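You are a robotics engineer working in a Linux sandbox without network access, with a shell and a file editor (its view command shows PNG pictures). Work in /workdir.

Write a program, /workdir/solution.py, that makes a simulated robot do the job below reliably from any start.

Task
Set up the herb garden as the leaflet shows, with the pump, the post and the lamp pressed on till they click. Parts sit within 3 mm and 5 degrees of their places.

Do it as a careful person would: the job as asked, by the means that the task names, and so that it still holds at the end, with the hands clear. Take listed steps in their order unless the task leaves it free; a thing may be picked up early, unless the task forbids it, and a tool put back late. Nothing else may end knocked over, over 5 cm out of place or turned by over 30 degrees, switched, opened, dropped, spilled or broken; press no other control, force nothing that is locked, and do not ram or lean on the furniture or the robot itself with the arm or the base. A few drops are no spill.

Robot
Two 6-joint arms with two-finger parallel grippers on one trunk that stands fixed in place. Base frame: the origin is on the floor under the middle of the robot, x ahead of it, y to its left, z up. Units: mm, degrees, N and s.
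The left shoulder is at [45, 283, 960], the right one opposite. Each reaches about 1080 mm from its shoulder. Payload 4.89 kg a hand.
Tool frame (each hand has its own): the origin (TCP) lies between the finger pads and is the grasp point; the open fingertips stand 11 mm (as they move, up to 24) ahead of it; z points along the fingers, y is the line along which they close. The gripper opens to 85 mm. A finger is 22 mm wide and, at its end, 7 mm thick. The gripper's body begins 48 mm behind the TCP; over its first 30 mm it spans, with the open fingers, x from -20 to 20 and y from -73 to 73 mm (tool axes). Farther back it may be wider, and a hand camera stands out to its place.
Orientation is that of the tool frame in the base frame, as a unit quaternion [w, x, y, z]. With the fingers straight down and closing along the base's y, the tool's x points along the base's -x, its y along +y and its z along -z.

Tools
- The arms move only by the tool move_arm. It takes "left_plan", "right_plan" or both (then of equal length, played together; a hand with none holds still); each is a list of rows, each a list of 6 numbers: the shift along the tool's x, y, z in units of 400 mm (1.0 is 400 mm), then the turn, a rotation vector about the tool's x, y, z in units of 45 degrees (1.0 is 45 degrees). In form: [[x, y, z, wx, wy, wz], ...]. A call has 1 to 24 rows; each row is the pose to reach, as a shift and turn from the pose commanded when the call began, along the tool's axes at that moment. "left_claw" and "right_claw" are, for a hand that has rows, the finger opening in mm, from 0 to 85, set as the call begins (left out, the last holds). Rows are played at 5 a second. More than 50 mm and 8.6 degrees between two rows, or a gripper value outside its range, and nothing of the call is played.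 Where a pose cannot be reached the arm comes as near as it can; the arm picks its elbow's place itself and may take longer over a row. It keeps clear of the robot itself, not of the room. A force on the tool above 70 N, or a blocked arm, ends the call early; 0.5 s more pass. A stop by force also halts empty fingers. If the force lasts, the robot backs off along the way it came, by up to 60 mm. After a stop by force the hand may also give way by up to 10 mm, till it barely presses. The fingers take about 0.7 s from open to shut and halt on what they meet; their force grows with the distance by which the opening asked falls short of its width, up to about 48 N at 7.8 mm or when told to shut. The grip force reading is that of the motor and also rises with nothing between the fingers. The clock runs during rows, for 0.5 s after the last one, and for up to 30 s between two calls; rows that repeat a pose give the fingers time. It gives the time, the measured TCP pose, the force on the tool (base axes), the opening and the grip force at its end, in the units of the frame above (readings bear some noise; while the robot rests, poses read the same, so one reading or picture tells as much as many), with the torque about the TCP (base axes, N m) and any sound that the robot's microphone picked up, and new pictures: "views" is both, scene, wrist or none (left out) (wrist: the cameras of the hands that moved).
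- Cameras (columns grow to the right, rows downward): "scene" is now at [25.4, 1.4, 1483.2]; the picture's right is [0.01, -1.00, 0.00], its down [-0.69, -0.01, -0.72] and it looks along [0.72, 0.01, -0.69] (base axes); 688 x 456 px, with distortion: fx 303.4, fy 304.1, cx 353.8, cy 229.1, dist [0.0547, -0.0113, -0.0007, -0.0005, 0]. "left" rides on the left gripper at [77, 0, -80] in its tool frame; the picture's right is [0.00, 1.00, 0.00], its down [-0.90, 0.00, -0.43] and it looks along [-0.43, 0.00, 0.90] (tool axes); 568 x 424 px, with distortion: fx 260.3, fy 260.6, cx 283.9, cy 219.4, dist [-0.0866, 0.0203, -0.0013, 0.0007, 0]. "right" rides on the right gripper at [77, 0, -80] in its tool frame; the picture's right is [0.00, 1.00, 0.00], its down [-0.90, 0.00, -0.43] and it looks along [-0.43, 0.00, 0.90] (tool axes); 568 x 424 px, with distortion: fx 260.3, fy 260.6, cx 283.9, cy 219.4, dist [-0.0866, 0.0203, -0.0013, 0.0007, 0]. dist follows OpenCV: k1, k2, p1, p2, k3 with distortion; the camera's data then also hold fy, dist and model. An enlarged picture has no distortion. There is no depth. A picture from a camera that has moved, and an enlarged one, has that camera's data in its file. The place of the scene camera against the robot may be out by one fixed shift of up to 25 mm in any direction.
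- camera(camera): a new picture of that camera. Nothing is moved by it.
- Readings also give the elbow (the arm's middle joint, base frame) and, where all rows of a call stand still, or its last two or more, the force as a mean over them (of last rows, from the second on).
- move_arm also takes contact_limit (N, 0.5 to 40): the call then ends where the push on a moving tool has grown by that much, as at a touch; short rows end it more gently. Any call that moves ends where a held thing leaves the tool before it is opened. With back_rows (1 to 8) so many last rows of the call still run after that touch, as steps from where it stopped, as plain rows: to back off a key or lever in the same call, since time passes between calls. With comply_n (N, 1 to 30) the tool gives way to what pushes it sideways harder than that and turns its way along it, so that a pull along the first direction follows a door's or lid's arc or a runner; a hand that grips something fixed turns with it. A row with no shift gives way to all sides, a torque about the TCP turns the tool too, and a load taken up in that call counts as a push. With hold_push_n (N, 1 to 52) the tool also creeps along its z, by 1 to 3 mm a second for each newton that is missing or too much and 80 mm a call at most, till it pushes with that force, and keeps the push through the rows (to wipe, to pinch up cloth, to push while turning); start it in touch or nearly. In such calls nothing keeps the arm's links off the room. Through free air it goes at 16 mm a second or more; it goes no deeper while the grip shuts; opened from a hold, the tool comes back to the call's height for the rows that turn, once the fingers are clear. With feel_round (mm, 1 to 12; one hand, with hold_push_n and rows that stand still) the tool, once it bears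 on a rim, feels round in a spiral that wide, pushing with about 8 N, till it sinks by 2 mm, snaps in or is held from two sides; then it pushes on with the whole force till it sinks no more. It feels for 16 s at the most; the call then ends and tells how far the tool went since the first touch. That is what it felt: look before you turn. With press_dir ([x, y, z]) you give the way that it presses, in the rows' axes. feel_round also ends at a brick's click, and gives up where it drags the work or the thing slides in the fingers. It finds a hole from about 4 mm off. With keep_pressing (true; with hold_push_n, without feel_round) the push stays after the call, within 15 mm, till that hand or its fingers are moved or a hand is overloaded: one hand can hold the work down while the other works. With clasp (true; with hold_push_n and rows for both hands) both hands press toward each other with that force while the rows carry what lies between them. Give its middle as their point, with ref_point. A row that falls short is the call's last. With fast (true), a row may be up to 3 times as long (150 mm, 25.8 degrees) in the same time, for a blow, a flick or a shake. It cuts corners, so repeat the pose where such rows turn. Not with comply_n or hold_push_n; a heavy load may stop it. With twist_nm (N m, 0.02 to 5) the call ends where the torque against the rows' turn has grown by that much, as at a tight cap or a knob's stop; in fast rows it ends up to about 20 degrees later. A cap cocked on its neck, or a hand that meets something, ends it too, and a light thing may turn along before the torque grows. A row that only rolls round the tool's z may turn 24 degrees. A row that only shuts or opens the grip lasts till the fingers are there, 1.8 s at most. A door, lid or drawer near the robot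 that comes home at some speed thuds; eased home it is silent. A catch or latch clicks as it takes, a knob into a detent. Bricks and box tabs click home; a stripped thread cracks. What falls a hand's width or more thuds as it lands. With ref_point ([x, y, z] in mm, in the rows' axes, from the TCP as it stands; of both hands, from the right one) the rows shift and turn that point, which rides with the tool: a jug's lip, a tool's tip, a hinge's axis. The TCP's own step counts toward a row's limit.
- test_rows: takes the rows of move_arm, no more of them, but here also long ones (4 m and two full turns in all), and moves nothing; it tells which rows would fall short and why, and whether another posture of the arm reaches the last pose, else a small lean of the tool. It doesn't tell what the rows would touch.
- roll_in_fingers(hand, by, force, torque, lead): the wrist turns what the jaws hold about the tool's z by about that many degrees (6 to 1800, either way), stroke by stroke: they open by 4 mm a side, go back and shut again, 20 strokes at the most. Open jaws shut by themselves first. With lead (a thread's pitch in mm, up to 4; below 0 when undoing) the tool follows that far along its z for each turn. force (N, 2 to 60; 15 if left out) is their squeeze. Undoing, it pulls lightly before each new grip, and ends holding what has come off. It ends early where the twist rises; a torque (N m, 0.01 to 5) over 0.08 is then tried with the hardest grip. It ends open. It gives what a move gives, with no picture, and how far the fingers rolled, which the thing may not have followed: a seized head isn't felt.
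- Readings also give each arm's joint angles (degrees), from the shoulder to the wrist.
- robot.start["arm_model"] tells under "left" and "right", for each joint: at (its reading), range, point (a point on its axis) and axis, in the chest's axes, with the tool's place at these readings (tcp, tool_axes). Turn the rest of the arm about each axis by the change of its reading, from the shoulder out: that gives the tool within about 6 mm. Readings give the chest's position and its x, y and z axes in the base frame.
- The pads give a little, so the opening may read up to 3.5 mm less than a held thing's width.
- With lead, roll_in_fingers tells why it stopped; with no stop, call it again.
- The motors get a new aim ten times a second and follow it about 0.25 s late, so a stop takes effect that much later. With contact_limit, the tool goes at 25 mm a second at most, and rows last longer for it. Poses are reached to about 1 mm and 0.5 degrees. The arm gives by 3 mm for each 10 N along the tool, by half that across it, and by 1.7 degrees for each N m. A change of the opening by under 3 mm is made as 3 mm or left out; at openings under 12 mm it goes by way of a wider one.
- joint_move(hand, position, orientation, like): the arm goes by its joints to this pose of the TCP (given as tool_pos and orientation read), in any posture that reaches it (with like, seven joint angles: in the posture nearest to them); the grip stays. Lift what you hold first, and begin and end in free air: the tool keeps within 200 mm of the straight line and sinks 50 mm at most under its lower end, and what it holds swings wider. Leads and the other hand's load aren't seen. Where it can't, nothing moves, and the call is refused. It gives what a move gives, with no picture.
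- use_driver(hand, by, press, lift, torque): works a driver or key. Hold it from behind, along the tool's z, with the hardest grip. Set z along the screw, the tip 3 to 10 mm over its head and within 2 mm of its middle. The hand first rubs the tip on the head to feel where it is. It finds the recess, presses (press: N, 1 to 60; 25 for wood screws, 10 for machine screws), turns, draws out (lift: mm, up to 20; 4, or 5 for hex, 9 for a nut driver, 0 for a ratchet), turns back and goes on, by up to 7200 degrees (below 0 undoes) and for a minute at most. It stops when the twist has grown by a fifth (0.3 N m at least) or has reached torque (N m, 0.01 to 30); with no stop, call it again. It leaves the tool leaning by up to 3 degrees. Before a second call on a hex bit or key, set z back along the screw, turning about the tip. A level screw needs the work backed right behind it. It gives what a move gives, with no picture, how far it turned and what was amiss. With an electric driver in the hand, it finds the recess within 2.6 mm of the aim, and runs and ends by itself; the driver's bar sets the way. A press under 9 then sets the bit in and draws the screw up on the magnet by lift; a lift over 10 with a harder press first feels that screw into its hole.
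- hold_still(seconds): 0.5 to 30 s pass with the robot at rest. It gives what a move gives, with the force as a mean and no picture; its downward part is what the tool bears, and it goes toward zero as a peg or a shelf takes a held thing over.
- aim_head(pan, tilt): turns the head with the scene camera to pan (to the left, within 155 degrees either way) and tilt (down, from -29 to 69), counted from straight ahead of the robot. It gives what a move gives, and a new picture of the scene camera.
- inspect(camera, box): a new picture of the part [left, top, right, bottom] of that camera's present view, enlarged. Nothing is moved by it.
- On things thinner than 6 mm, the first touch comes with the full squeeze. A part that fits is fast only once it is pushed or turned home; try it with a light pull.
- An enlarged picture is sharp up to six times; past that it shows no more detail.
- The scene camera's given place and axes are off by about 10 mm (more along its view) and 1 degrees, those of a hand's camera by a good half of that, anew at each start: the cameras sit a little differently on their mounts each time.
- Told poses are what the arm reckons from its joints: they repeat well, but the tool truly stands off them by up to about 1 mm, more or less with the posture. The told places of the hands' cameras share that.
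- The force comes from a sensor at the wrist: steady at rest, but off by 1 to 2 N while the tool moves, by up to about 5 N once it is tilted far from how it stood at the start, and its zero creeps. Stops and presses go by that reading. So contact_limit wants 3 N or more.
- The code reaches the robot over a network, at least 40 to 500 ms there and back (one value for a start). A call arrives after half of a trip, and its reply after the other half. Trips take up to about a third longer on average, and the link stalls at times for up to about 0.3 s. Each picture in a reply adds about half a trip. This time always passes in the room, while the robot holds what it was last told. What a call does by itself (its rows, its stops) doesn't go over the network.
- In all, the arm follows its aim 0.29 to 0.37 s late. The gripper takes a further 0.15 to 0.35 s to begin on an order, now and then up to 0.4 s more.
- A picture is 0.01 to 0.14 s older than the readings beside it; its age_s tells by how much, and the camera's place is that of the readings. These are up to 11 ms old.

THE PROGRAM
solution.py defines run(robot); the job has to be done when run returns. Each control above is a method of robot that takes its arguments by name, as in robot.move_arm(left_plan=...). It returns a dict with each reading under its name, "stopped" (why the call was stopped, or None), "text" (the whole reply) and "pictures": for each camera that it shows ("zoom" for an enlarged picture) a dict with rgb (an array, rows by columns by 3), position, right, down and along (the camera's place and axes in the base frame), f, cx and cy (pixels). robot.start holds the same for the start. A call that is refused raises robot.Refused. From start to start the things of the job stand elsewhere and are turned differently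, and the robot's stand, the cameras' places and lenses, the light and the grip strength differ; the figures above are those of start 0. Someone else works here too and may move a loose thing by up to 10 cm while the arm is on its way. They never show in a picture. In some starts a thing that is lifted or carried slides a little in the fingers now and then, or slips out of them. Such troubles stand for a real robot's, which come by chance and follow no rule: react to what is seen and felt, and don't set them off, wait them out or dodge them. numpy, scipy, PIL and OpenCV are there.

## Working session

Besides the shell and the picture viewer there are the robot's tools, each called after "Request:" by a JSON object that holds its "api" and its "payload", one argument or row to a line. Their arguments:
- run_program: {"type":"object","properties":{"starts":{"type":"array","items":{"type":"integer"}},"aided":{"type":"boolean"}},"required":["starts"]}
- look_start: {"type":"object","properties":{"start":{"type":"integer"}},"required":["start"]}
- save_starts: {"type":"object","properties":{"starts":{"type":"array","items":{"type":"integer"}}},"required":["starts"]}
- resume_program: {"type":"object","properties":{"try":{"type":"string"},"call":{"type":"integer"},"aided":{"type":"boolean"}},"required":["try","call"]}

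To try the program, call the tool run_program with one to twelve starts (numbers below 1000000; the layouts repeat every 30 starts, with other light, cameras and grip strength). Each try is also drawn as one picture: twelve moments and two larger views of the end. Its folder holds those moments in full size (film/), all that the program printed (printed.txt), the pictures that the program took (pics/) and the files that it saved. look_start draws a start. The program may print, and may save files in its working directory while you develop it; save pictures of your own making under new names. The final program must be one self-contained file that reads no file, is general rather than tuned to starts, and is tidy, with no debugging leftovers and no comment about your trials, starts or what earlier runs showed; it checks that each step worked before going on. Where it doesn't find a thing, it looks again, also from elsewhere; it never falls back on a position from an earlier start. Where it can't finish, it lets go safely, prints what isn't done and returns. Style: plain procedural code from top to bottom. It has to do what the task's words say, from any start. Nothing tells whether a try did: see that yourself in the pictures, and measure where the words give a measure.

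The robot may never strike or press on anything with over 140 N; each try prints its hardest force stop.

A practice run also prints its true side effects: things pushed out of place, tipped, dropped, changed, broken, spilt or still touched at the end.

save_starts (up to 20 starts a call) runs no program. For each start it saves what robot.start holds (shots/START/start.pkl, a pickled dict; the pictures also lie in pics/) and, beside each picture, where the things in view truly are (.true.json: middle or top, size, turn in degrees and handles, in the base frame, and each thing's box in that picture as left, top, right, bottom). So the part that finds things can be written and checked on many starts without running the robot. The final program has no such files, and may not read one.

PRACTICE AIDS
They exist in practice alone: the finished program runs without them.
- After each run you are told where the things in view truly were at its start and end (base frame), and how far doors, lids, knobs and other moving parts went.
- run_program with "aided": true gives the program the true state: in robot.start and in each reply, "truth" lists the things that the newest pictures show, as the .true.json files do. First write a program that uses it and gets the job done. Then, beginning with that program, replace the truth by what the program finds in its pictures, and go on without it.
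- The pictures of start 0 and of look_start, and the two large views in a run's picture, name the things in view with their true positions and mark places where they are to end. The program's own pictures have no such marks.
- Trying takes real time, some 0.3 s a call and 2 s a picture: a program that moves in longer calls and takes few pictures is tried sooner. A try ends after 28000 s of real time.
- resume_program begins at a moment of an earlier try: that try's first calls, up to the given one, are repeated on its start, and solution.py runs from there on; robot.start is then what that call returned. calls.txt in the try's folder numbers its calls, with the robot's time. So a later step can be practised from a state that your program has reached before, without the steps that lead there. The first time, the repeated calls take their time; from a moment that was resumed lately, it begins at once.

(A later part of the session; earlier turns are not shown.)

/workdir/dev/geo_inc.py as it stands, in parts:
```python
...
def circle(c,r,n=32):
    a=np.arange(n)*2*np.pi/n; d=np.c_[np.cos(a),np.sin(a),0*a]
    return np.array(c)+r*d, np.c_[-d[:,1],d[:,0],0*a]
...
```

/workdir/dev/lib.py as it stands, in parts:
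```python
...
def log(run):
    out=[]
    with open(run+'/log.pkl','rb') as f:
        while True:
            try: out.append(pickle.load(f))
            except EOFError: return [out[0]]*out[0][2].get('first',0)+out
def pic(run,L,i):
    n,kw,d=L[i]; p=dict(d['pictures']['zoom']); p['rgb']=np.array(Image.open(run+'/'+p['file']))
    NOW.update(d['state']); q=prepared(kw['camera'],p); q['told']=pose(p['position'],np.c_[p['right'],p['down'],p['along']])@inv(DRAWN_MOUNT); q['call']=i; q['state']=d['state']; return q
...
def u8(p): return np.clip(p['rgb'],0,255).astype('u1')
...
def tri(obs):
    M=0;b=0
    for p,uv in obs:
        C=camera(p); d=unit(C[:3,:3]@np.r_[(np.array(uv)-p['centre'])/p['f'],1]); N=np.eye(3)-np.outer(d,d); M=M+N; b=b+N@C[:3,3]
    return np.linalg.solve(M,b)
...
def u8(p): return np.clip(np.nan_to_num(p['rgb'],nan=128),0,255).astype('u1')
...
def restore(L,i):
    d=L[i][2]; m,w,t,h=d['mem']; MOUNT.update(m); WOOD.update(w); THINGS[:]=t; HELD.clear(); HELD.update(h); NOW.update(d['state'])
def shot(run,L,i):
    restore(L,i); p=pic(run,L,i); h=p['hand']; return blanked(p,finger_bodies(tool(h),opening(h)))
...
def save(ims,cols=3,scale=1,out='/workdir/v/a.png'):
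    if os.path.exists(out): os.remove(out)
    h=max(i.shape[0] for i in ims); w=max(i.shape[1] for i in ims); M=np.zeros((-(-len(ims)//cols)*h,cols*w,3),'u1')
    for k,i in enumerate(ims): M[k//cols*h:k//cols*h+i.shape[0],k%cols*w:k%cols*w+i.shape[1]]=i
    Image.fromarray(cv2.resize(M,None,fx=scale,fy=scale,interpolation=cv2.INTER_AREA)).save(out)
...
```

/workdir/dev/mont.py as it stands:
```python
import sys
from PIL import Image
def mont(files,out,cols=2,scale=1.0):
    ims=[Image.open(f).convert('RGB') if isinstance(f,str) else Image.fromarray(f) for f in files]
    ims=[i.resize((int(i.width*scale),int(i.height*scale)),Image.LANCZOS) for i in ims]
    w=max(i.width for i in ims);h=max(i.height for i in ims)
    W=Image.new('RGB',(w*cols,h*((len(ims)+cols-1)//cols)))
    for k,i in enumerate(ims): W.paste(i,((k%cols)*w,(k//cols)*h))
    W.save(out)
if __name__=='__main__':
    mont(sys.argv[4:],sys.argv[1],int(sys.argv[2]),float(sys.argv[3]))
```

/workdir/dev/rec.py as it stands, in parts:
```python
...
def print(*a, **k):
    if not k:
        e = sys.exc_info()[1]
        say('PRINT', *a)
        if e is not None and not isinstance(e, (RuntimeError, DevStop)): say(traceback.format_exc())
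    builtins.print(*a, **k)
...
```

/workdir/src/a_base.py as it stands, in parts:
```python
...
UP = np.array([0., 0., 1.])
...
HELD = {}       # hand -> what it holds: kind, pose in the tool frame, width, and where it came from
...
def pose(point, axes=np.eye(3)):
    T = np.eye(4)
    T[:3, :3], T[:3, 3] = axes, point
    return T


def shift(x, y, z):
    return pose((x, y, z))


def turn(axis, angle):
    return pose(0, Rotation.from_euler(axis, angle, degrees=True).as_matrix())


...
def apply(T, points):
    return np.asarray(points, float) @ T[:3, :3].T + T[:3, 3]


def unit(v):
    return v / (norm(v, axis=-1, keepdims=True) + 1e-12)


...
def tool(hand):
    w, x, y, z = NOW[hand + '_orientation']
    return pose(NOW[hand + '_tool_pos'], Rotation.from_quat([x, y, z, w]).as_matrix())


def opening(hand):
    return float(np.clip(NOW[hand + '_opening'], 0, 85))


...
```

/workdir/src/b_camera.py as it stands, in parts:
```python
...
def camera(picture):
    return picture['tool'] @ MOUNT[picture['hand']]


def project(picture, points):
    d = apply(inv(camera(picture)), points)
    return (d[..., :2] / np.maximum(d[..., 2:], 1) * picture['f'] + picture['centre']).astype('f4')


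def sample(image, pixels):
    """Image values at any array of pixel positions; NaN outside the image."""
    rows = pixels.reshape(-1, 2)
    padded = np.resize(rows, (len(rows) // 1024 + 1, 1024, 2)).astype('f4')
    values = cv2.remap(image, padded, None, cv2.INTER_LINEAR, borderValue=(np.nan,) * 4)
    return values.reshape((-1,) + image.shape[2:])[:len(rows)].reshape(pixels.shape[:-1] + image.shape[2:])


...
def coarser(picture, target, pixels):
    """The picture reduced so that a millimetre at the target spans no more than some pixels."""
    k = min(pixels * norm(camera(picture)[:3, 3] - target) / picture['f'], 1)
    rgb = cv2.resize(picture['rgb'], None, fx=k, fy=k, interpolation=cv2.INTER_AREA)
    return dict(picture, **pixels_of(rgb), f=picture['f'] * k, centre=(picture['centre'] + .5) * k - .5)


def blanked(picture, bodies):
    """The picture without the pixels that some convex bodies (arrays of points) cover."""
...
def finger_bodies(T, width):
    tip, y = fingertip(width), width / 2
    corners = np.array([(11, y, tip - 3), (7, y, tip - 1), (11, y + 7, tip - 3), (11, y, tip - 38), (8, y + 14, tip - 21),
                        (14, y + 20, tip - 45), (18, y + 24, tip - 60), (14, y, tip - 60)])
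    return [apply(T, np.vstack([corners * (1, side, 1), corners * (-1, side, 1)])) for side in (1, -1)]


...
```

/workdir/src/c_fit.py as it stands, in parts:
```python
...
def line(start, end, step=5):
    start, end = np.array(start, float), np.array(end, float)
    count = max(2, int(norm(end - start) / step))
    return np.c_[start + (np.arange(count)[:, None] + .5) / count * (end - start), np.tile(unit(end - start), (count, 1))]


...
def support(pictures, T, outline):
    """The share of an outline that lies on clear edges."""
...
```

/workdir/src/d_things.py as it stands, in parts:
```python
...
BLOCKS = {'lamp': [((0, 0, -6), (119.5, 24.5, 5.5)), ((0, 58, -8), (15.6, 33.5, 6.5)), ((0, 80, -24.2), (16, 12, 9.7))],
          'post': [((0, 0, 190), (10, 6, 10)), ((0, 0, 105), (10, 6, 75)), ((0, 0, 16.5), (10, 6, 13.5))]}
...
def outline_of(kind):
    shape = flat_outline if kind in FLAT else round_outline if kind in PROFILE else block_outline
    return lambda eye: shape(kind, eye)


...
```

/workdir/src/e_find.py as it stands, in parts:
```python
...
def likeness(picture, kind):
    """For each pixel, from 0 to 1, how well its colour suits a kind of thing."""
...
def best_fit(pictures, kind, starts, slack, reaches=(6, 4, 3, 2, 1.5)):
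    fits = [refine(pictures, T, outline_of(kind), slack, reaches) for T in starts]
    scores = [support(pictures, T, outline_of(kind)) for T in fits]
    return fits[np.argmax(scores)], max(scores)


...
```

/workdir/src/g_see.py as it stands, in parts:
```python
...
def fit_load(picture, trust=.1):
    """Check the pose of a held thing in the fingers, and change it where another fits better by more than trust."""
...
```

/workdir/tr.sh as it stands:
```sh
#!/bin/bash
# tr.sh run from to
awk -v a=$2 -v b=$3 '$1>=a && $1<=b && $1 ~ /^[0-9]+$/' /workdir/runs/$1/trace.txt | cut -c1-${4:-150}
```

```bash
cd /workdir && export OMP_NUM_THREADS=1; cat > dev/p1.py <<'E'
exec(open('/workdir/dev/lib.py').read())
ims=[]
for r,c in (('029_start90',315),('029_start91',359),('029_start105',328),('029_start107',363),('030_start12',202),('030_start12',192)):
    r='/workdir/runs/'+r; L=log(r); i=max(i for i in range(c+1) if L[i][0]=='inspect')
    restore(L,i); p=pic(r,L,i); restore(L,i+1); T=p['tool']@HELD['right']['pose']
    c=project(p,apply(T,(0,0,15))); size=360;k=size/(70*p['f']/norm(camera(p)[:3,3]-T[:3,3]))
    M=np.array([[k,0,size/2-k*c[0]],[0,k,size/2-k*c[1]]]); im=cv2.warpAffine((255*(u8(p)/255.)**.6).astype('u1'),M,(size,size),flags=cv2.INTER_CUBIC)
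    rows=outline_of('post')(apply(inv(T),camera(p)[:3,3]))
    for u,v in project(p,apply(T,rows[:,:3]))@M[:,:2].T+M[:,2]:
        if abs(u)<1e4 and abs(v)<1e4: cv2.circle(im,(int(u*8),int(v*8)),7,(0,255,0),-1,cv2.LINE_AA,3)
    ims.append(im); print(r,i,apply(inv(T),camera(p)[:3,3]))
save(ims,3)
E
python3 dev/p1.py; ./tr.sh 030_start12 170 215 130
```

```text
/workdir/runs/029_start90 314 [  4.83 -81.97 287.15]
/workdir/runs/029_start91 358 [ 56.03  -0.99 297.38]
/workdir/runs/029_start105 327 [  -0.62 -109.06  242.7 ]
/workdir/runs/029_start107 362 [  1.35 -72.67 280.76]
/workdir/runs/030_start12 202 [109.01   0.12 253.71]
/workdir/runs/030_start12 192 [111.58   0.14 249.  ]
170  439   =clasp True <789.5 -34.8 947.9 y179.6 t135.4> F[-1.3 -0.2  1. ] w24.4 g28
172  444  =hand_over left 
172  444  =well_held True 
172  444  insert left cap [103 -30]
175  452    =fit_load 0.77 cap<3.6 -0.0 41.4 y134.3 t167.8>
175  452    =fit_garden True <814.6 57.2 824.5 y7.5 t0.0> s0.84
176  455   =line_up <915.4 41.5 858.5 y172.4 t167.7> 
177  457   =lower -1.24 <915.4 41.7 857.3 y172.3 t167.7> F[0.  0.7 3.8] w24.4 g27
178  461  =release <920.7 41.0 816.1 y37.3 t0.1> <915.2 41.7 911.9 y172.7 t167.7> F[-1.2  0.4  0.7] w35.2 g0
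181  469   =press None <924.1 40.2 869.5 y172.7 t167.3> F[-3.6  1.3 20.1] w0.0 g47
182  471   =press None <924.2 40.2 869.7 y172.7 t167.7> F[-0.8  0.   2.4] w0.0 g47
183  473  =tamp True <924.2 40.0 914.1 y172.7 t167.7> F[-0.7  0.6  1.4] w0.0 g42
183  473 =fit True 
183  473 fit post None
183  473  =choose [right post<919.3 -234.9 735.2 y-88.4 t0.0>] 
183  473  pick right post<919.3 -234.9 735.2 y-88.4 t0.0> <804.2 136.5 790.4 y7.5 t0.0>
187  483   =fit_loose True post<918.9 -232.9 734.6 y-88.6 t0.6> s0.73 b0.77
189  490   =clasp True <919.2 -241.3 937.0 y-88.5 t155.3> F[-0.8  0.   0.7] w12.0 g56
190  492  =pick True 
190  492  insert right post None
192  497    =fit_load 0.78 post<75.2 0.5 188.7 y-0.2 t156.7>
192  497    =fit_garden True <815.0 57.9 824.2 y7.2 t0.0> s0.84
193  497    =fit_load 0.86 post<74.8 0.8 188.9 y-0.1 t156.9>
193  497    =fit_seat True [<815.3 57.4 824.2 y7.2 t0.0> 0.91]
195  502   =line_up <799.8 136.3 993.1 y-172.8 t156.9> 
197  508    FORCED DROP post <804.9 138.7 783.8 y-172.5 t0.5>
199  512   =lower inf <799.6 136.4 986.8 y-172.9 t157.0> F[-1.   1.1  3.3] w12.0 g56
202  517    =fit_load 0.76 post<67.8 0.9 191.9 y-0.1 t159.1>
202  517    =fit_garden True <815.0 57.1 824.1 y7.4 t0.0> s0.84
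203  517    =fit_load 0.80 post<67.6 1.1 192.0 y-0.0 t159.2>
203  517    =fit_seat True [<815.0 57.1 824.1 y7.4 t0.0> 0.93]
205  522   =line_up <800.0 136.0 993.3 y-172.5 t159.3> 
206  525   =lower 26.97 <799.8 135.8 1020.3 y-172.5 t159.2> F[-0.2 -0.3  1.3] w12.0 g57
207  527   =press None <799.6 135.8 1020.3 y-172.5 t159.1> F[-0.9 -0.4 11.7] w12.0 g56
208  529   =press None <799.8 136.3 1020.3 y-172.5 t159.1> F[-0.3 -0.6 22.4] w12.0 g57
209  532   =press None <799.4 135.9 1020.2 y-172.5 t158.5> F[ 0.6  0.2 29.1] w12.0 g56
210  534   =press None <800.6 135.7 1020.1 y-172.6 t158.5> F[ 1.6  1.7 38.2] w12.0 g56
211  537   =press None <799.7 135.7 1019.9 y-172.6 t158.5> F[ 3.3  1.6 46.1] w12.0 g56
212  539   =press None <799.8 135.7 1012.0 y-172.6 t159.0> F[ 3.3  1.5 46.5] w12.0 g56
213  542   =press None <799.9 135.9 1011.9 y-172.7 t159.0> F[ 0.9 -0.3  3.1] w12.0 g56
213  542     ! move_arm stopped= [array([ 799.7,  135.9, 1064.9])] heard=thud
214  545  =release <805.6 136.8 808.5 y-172.8 t0.3> <799.7 135.9 1064.9 y-172.7 t159.5> F[-0.3  0.4 -0.2] w21.6 g0
```

View /workdir/v/a.png

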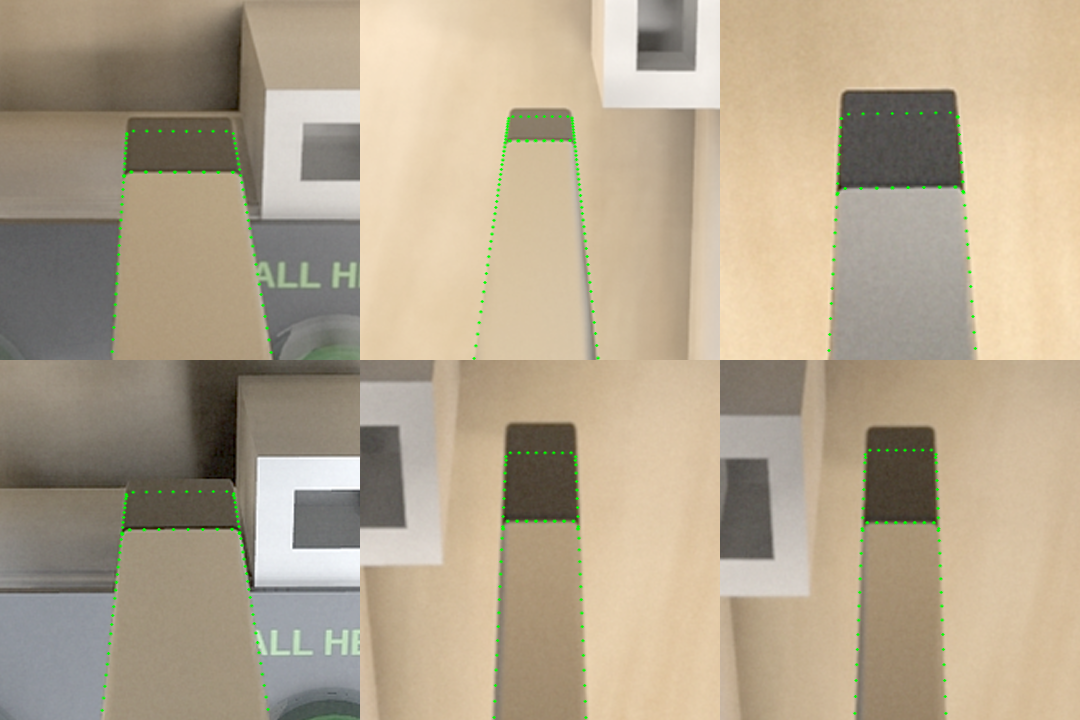

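```bash
cd /workdir && export OMP_NUM_THREADS=1; cat > dev/p2.py <<'E'
exec(open('/workdir/dev/lib.py').read())
r='/workdir/runs/030_start12'; L=log(r)
for i in range(188,215):
    n,kw,d=L[i]; s=d['state']
    print(i,n,{k:(len(v) if isinstance(v,list) else v) for k,v in kw.items()},np.array(s['right_tool_pos']),np.array(s['right_wrist_force']),s['right_opening'],str(d.get('stopped'))[:50],d.get('heard'))
r='/workdir/runs/030_start5'; L=log(r)
print([i for i in range(135,175) if L[i][0]=='inspect'])
ims=[]
for i in (141,143,145):
    if L[i][0]=='inspect': ims.append(u8(shot(r,L,i)))
save(ims,3,.9)
E
python3 dev/p2.py
```

```text
188 move_arm {'right_plan': 3, 'right_claw': 0.0} [ 919.2 -241.3  937. ] [-0.8  0.   0.7] 12.0 None None
189 move_arm {'right_plan': 10} [ 919.6 -241.3  986.1] [-0.2 -0.3 -1.2] 12.0 None None
190 move_arm {'right_plan': 19} [ 777.1  165.5 1056.6] [-0.5  0.2 -0.1] 12.0 None None
191 inspect {'camera': 'right', 'box': 4} [ 777.1  165.5 1056.6] [-0.5  0.2 -0.1] 12.0 None None
192 inspect {'camera': 'right', 'box': 4} [ 777.1  165.5 1056.6] [-0.5  0.2 -0.1] 12.0 None None
193 move_arm {'right_plan': 3} [ 800.1  136.4 1050.9] [-0.8  1.  -0.4] 12.0 None None
194 move_arm {'right_plan': 2} [ 799.1  136.4 1037.7] [0.5 0.4 0.3] 12.0 None None
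195 move_arm {'right_plan': 18, 'contact_limit': 8} [800.3 136.5 996.1] [-0.6  0.3  4.9] 12.0 None None
196 move_arm {'right_plan': 2, 'right_claw': np.float64(26.0)} [799.4 136.4 986.9] [-0.3 -0.1  0.4] 25.6 None None
197 move_arm {'right_plan': 3, 'right_claw': 0.0} [799.5 136.3 986.9] [-0.4 -0.2  0.2] 12.0 None None
198 move_arm {'right_plan': 4, 'contact_limit': 8} [799.6 136.4 986.8] [-1.   1.1  3.3] 12.0 None None
199 move_arm {'right_plan': 10} [ 800.   136.3 1049.2] [-0.8  0.6 -0.5] 12.0 None None
200 move_arm {'right_plan': 2} [ 780.   166.6 1055.8] [-0.4  0.4 -1. ] 12.0 None None
201 inspect {'camera': 'right', 'box': 4} [ 780.   166.6 1055.8] [-0.4  0.4 -1. ] 12.0 None None
202 inspect {'camera': 'right', 'box': 4} [ 780.   166.6 1055.8] [-0.4  0.4 -1. ] 12.0 None None
203 move_arm {'right_plan': 3} [ 799.5  135.5 1051.8] [ 0.  -0.2 -0.4] 12.0 None None
204 move_arm {'right_plan': 2} [ 800.3  135.5 1036.8] [-0.1 -0.3  0.1] 12.0 None None
205 move_arm {'right_plan': 21, 'contact_limit': 8} [ 799.8  135.8 1020.3] [-0.2 -0.3  1.3] 12.0 stopped in row 11 (right hand): the force on the t None
206 move_arm {'right_plan': 7, 'hold_push_n': 12, 'press_dir': 3} [ 799.6  135.8 1020.3] [-0.9 -0.4 11.7] 12.0 None None
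207 move_arm {'right_plan': 7, 'hold_push_n': 22, 'press_dir': 3} [ 799.8  136.3 1020.3] [-0.3 -0.6 22.4] 12.0 None None
208 move_arm {'right_plan': 7, 'hold_push_n': 30, 'press_dir': 3} [ 799.4  135.9 1020.2] [ 0.6  0.2 29.1] 12.0 None None
209 move_arm {'right_plan': 7, 'hold_push_n': 38, 'press_dir': 3} [ 800.6  135.7 1020.1] [ 1.6  1.7 38.2] 12.0 None None
210 move_arm {'right_plan': 7, 'hold_push_n': 45, 'press_dir': 3} [ 799.7  135.7 1019.9] [ 3.3  1.6 46.1] 12.0 None None
211 move_arm {'right_plan': 7, 'hold_push_n': 52, 'press_dir': 3} [ 799.8  135.7 1012. ] [ 3.3  1.5 46.5] 12.0 None None
212 move_arm {'right_plan': 7, 'hold_push_n': 3, 'press_dir': 3} [ 799.9  135.9 1011.9] [ 0.9 -0.3  3.1] 12.0 None None
213 move_arm {'right_plan': 10, 'right_claw': 22.0} [ 799.7  135.9 1064.9] [-0.3  0.4 -0.2] 21.6 None thud
214 move_arm {'right_plan': 6, 'contact_limit': 6, 'right_claw': 0.0} [ 805.2  136.8 1040. ] [-0.9  0.1  0.9] 0.0 None None
[141, 143, 146, 148, 151, 153, 155, 158, 160, 162, 165, 167, 170, 172, 174]
```

View /workdir/v/a.png

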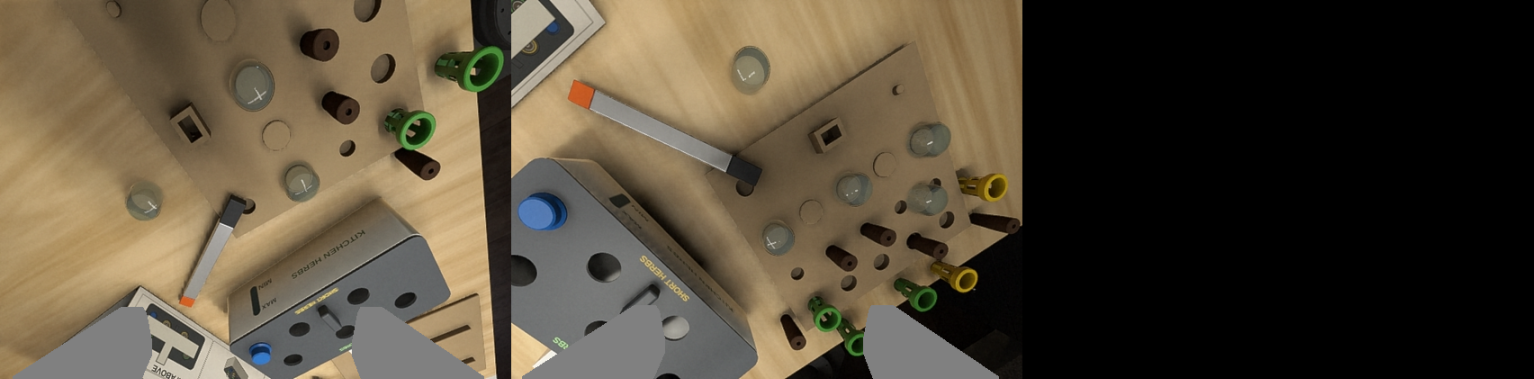

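```bash
cd /workdir && export OMP_NUM_THREADS=1; cat > dev/p3.py <<'E'
exec(open('/workdir/dev/lib.py').read())
r='/workdir/runs/030_start5'; L=log(r)
P=[shot(r,L,i) for i in (141,143,146)]
def blob(p):
    m=np.nan_to_num(likeness(p,'post'))>.5; lab,n=ndimage.label(m); k=np.argmax(ndimage.sum(m,lab,range(1,n+1)))+1
    return np.array(ndimage.center_of_mass(lab==k))[::-1]
top=tri([(p,blob(p)) for p in P]); print(top)
foot=tri([(P[0],(232/.9,207/.9)),(P[1],((748-511)/.9,169/.9))]); print(foot,norm(top-foot))
z=unit(top-foot); best=[]
for roll in range(0,180,15):
    x=unit(np.cross(UP,z)); T=pose(top,np.c_[x,np.cross(z,x),z])@turn('z',roll)@shift(0,0,-190)
    T,s=best_fit(P,'post',[T],[8]*6,(9,7,5,4,3,2,1.5)); best.append((s,roll,T))
s,roll,T=max(best,key=lambda b:b[0]); print(s,roll,T)
ims=[]
for p in P:
    eye=apply(inv(T),camera(p)[:3,3]); print(eye)
    ax=1 if abs(T[2,1])>abs(T[2,0]) else 0; d=np.sign(T[2,ax])*(6 if ax else 10)
    zz,uu=np.meshgrid(np.arange(-20,220,.2),np.arange(-18,18,.2))
    Q=np.stack([uu,0*uu+d,zz] if ax else [0*uu+d,uu,zz],-1)
    im=np.nan_to_num(sample(p['rgb'],project(p,apply(T,Q)))).astype('u1'); im=(255*(im/255.)**.6).astype('u1')
    for zv in range(0,201,10): cv2.line(im,((zv+20)*5,0),((zv+20)*5,25),(255,0,255),1); cv2.putText(im,str(zv),((zv+20)*5-8,36),0,.35,(255,0,0))
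    ims.append(im)
save(ims,1)
E
python3 dev/p3.py
```

```text
[ 842.41 -150.45  985.34]
[ 874.11 -184.12  755.83] 234.12778307692906
0.20896750473637896 30 [[  -0.21    0.96   -0.19  874.64]
 [  -0.97   -0.19    0.11 -171.55]
 [   0.07    0.21    0.97  795.07]
 [   0.      0.      0.      1.  ]]
[188.03  18.24 268.35]
[-11.29  88.65 292.01]
[-61.9  -54.38 307.63]
```

View /workdir/v/a.png

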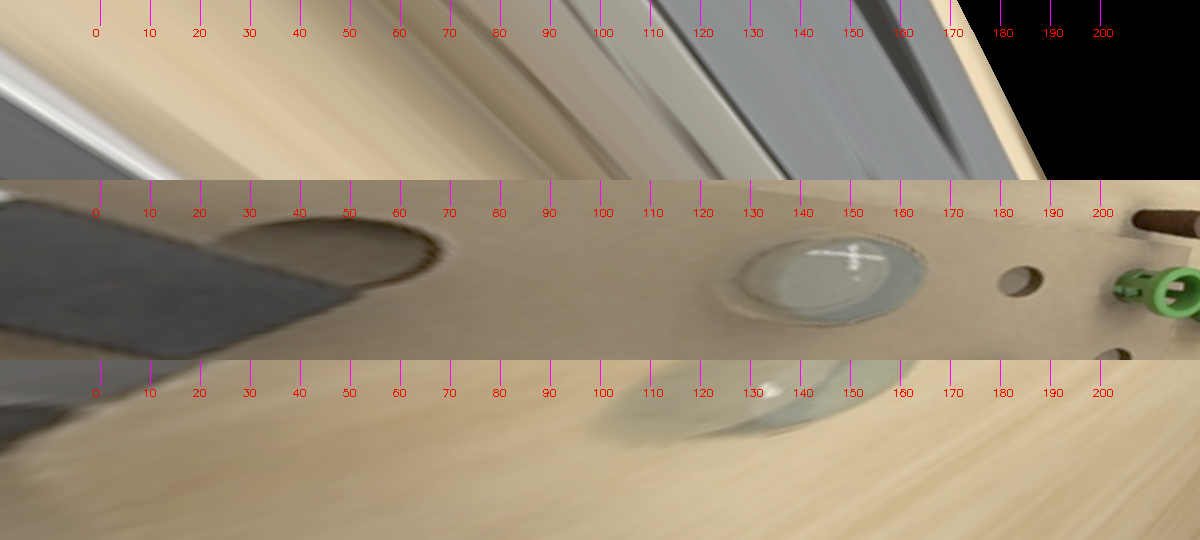

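```bash
cd /workdir && export OMP_NUM_THREADS=1; cat > dev/p4.py <<'E'
exec(open('/workdir/dev/lib.py').read())
ims=[]
for r,a in (('030_start5',140),('030_start9',138),('030_start21',174),('030_start12',222)):
    r='/workdir/runs/'+r; L=log(r); I=[i for i in range(a,a+40) if L[i][0]=='inspect'][:3]; print(r,I)
    for i in I:
        p=shot(r,L,i); im=u8(p); m=np.nan_to_num(likeness(p,'post'))
        im[m>.5]=(255,0,255); ims.append(cv2.putText(im,str(i),(5,25),0,.8,(255,0,0),2))
save(ims,4,.62)
E
python3 dev/p4.py
```

```text
Traceback (most recent call last):
  File "/workdir/dev/p4.py", line 4, in <module>
    r='/workdir/runs/'+r; L=log(r); I=[i for i in range(a,a+40) if L[i][0]=='inspect'][:3]; print(r,I)
                                                                   ~^^^
IndexError: list index out of range
```

View /workdir/v/a.png

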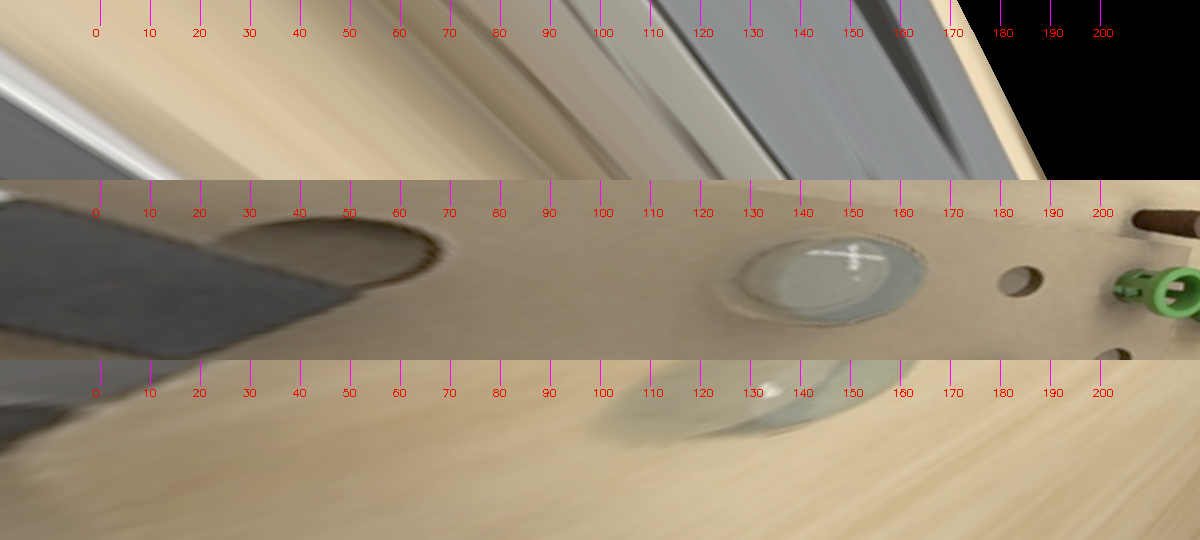

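```bash
cd /workdir && export OMP_NUM_THREADS=1; sed -i 's/range(a,a+40)/range(a,min(a+40,len(L)))/' dev/p4.py; python3 dev/p4.py
```

```text
/workdir/runs/030_start5 [141, 143, 146]
/workdir/runs/030_start9 [139, 141, 143]
/workdir/runs/030_start21 [175, 177, 179]
/workdir/runs/030_start12 [222, 225, 227]
```

View /workdir/v/a.png

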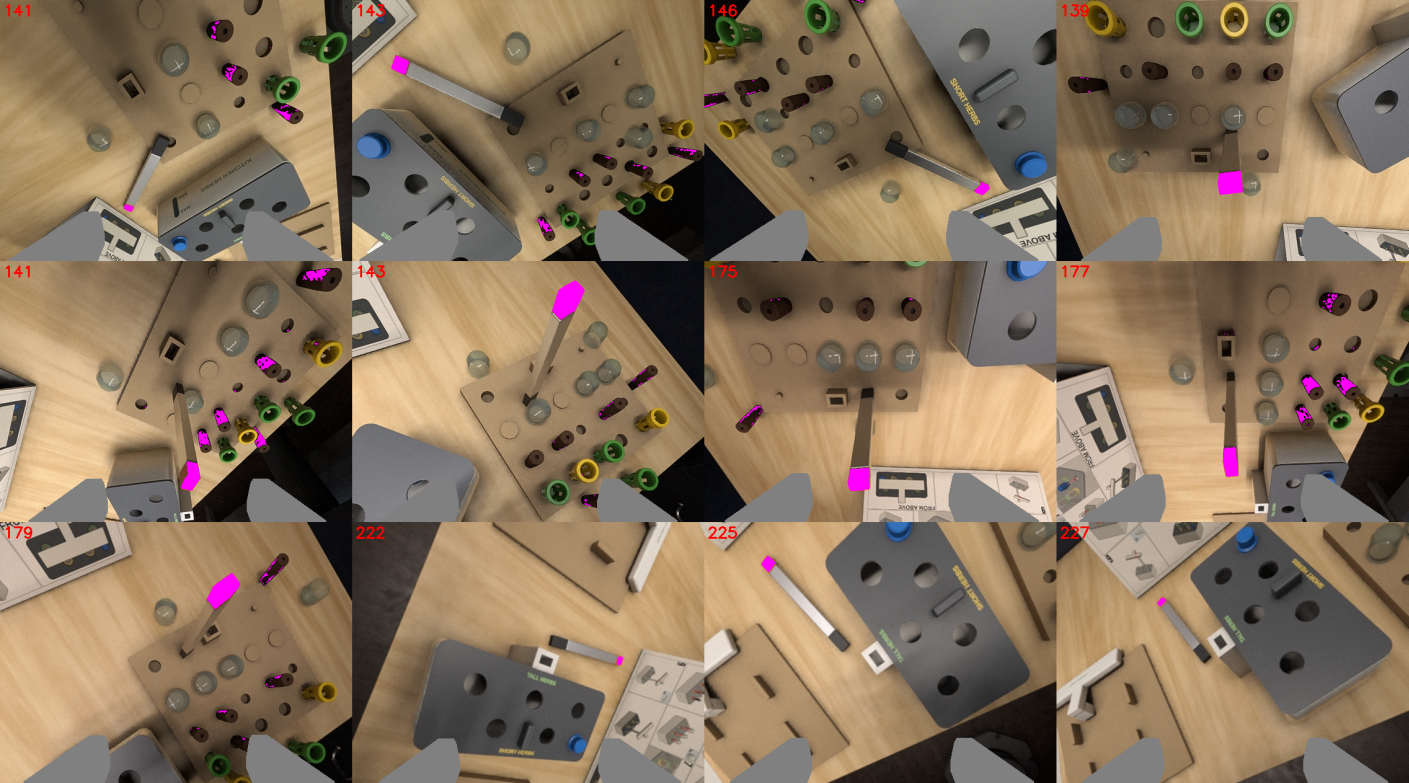

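```bash
cd /workdir && export OMP_NUM_THREADS=1; cat > dev/p3.py <<'E'
exec(open('/workdir/dev/lib.py').read())
ims=[]
for r,I in (('030_start5',(141,143,146)),('030_start12',(222,225,227))):
  r='/workdir/runs/'+r; L=log(r)
  P=[shot(r,L,i) for i in I]
  def blob(p):
    m=(np.nan_to_num(likeness(p,'post'))>.5)&(p['rgb'][...,0]>110); lab,n=ndimage.label(m); k=np.argmax(ndimage.sum(m,lab,range(1,n+1)))+1
    return np.array(ndimage.center_of_mass(lab==k))[::-1]
  top=tri([(p,blob(p)) for p in P]); print(top)
  C=[pose(top)@turn('z',yaw)@turn('y',t)@turn('z',roll)@shift(0,0,-190) for yaw in range(0,360,2) for t in (90,94,98) for roll in (0,90)]
  Q=[coarser(p,top,.4) for p in P]
  C=sorted(C,key=lambda T:-support(Q,T,outline_of('post')))[:6]
  T,s=best_fit(P,'post',C,[8]*6,(9,7,5,4,3,2,1.5)); print(s,T)
  for p in P[1:]:
    eye=apply(inv(T),camera(p)[:3,3]); print(eye)
    ax=1 if abs(T[2,1])>abs(T[2,0]) else 0; d=np.sign(T[2,ax])*(6 if ax else 10)
    zz,uu=np.meshgrid(np.arange(-20,220,.2),np.arange(-18,18,.2))
    Q=np.stack([uu,0*uu+d,zz] if ax else [0*uu+d,uu,zz],-1)
    im=np.nan_to_num(sample(p['rgb'],project(p,apply(T,Q)))).astype('u1'); im=(255*(im/255.)**.6).astype('u1')
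    for zv in range(0,201,10): cv2.line(im,((zv+20)*5,0),((zv+20)*5,25),(255,0,255),1); cv2.putText(im,str(zv),((zv+20)*5-8,36),0,.35,(255,0,0))
    ims.append(im)
save(ims,1)
E
python3 dev/p3.py
```

```text
[1019.    -80.98  740.24]
0.7054205300435007 [[  -0.56    0.09    0.82  860.11]
 [   0.83    0.04    0.56 -190.11]
 [   0.02    1.     -0.09  756.51]
 [   0.      0.      0.      1.  ]]
[ 18.47 345.35  29.73]
[156.09 318.03 -30.1 ]
[1034.04  233.28  741.51]
0.6897586906609948 [[ -0.25   0.02   0.97 847.63]
 [  0.96  -0.1    0.25 187.46]
 [  0.1    0.99   0.01 735.86]
 [  0.     0.     0.     1.  ]]
[-35.99 371.5  -71.43]
[  -2.83  325.65 -222.12]
```

View /workdir/v/a.png

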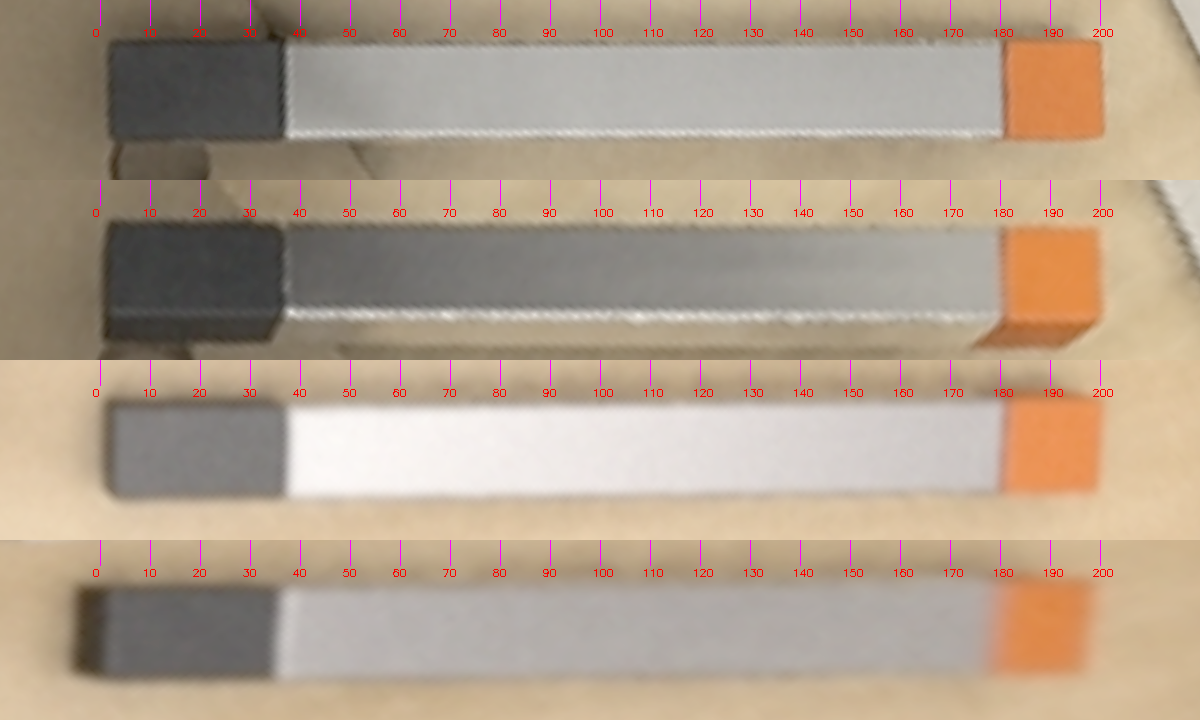

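```bash
cd /workdir && export OMP_NUM_THREADS=1; cat > dev/p5.py <<'E'
exec(open('/workdir/dev/lib.py').read())
import copy
cases=[]
for r in sorted(glob.glob('/workdir/runs/029*')+glob.glob('/workdir/runs/030*')):
    L=log(r); I=[i for i in range(1,len(L)) if L[i][0]=='inspect' and any(h['kind']=='post' for h in L[i][2]['mem'][3].values())]
    if I: cases.append((r,L,I[:2]))
for lo,hi in ((3,30),(0,35),(1,36),(1,37),(2,35)):
    BLOCKS['post'][1:]=[((0,0,(180+hi)/2),(10,6,(180-hi)/2)),((0,0,(lo+hi)/2),(10,6,(hi-lo)/2))]
    out=[]
    for r,L,I in cases:
        p=shot(r,L,I[0]); h=p['hand']; T0=HELD[h]['pose'].copy(); s=fit_load(p,.03); T1=HELD[h]['pose'].copy()
        q=blanked(pic(r,L,I[1]),finger_bodies(tool(h),opening(h))); s2=fit_load(q,.03); T2=HELD[h]['pose']
        out.append([s,s2,*(T1-T0)[:3,3],*(T2-T0)[:3,3]])
    out=np.array(out); print(lo,hi,np.median(out,0),out[:,2:].std(0))
    if hi==35 and lo==0: print(out)
E
python3 dev/p5.py
```

```text
3 30 [ 0.85  0.83 -1.38 -0.28  0.07 -1.64 -0.09  0.07] [0.86 0.44 0.49 0.88 0.47 0.55]
0 35 [ 0.91  0.92  2.11 -0.23 -0.24  1.92 -0.01 -0.17] [0.49 0.15 0.52 0.48 0.09 0.47]
[[ 0.87  0.96  1.87  0.02 -0.01  1.7   0.05  0.01]
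 [ 0.88  0.96  2.72 -0.22 -1.09  2.57  0.01 -0.86]
 [ 0.89  0.85  1.89 -0.26  0.02  1.7  -0.06  0.03]
 [ 0.93  0.96  2.33 -0.23 -0.48  2.23 -0.01 -0.42]
 [ 0.81  0.85  2.   -0.26  0.04  1.8  -0.16  0.04]
 [ 0.95  0.92  1.96 -0.16  0.03  1.85 -0.07  0.03]
 [ 0.98  0.97  1.14 -0.11  0.23  1.06  0.02  0.26]
 [ 0.93  0.9   1.85  0.13  0.05  1.69  0.17  0.06]
 [ 0.81  0.89  2.73 -0.28 -0.98  2.53 -0.03 -0.79]
 [ 0.88  0.92  2.69 -0.27 -1.03  2.58 -0.01 -0.91]
 [ 0.94  0.98  2.95 -0.14 -1.22  2.76  0.03 -1.23]
 [ 0.94  0.92  2.23 -0.45 -0.47  1.99 -0.21 -0.36]]
1 36 [ 0.9   0.9   0.55 -0.18 -0.07  0.34  0.01  0.04] [0.16 0.08 0.27 0.1  0.02 0.18]
1 37 [ 0.87  0.84  0.58 -0.21 -0.1   0.25  0.01  0.05] [0.21 0.09 0.25 0.2  0.05 0.29]
2 35 [ 0.92  0.85 -0.31 -0.19  0.03 -0.58 -0.01  0.03] [0.18 0.08 0.19 0.26 0.04 0.2 ]
```

```bash
cd /workdir && export OMP_NUM_THREADS=1; sed -i 's/for lo,hi in .*/for lo,hi in ((1.5,35.5),(1.5,35),(1.2,35.6),(1.5,36)):/' dev/p5.py; python3 dev/p5.py
```

```text
1.5 35.5 [ 0.89  0.91  0.93 -0.23 -0.11  0.79 -0.1  -0.1 ] [0.79 0.48 0.29 0.83 0.48 0.33]
1.5 35 [ 0.92  0.9   0.05 -0.19  0.05 -0.16 -0.01  0.02] [0.05 0.08 0.07 0.05 0.03 0.05]
1.2 35.6 [ 0.91  0.92  0.34 -0.19  0.04  0.16 -0.    0.07] [0.08 0.08 0.11 0.07 0.04 0.11]
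1.5 36 [ 0.9   0.91  0.32 -0.19 -0.04  0.13  0.01  0.04] [0.08 0.09 0.11 0.04 0.01 0.04]
```

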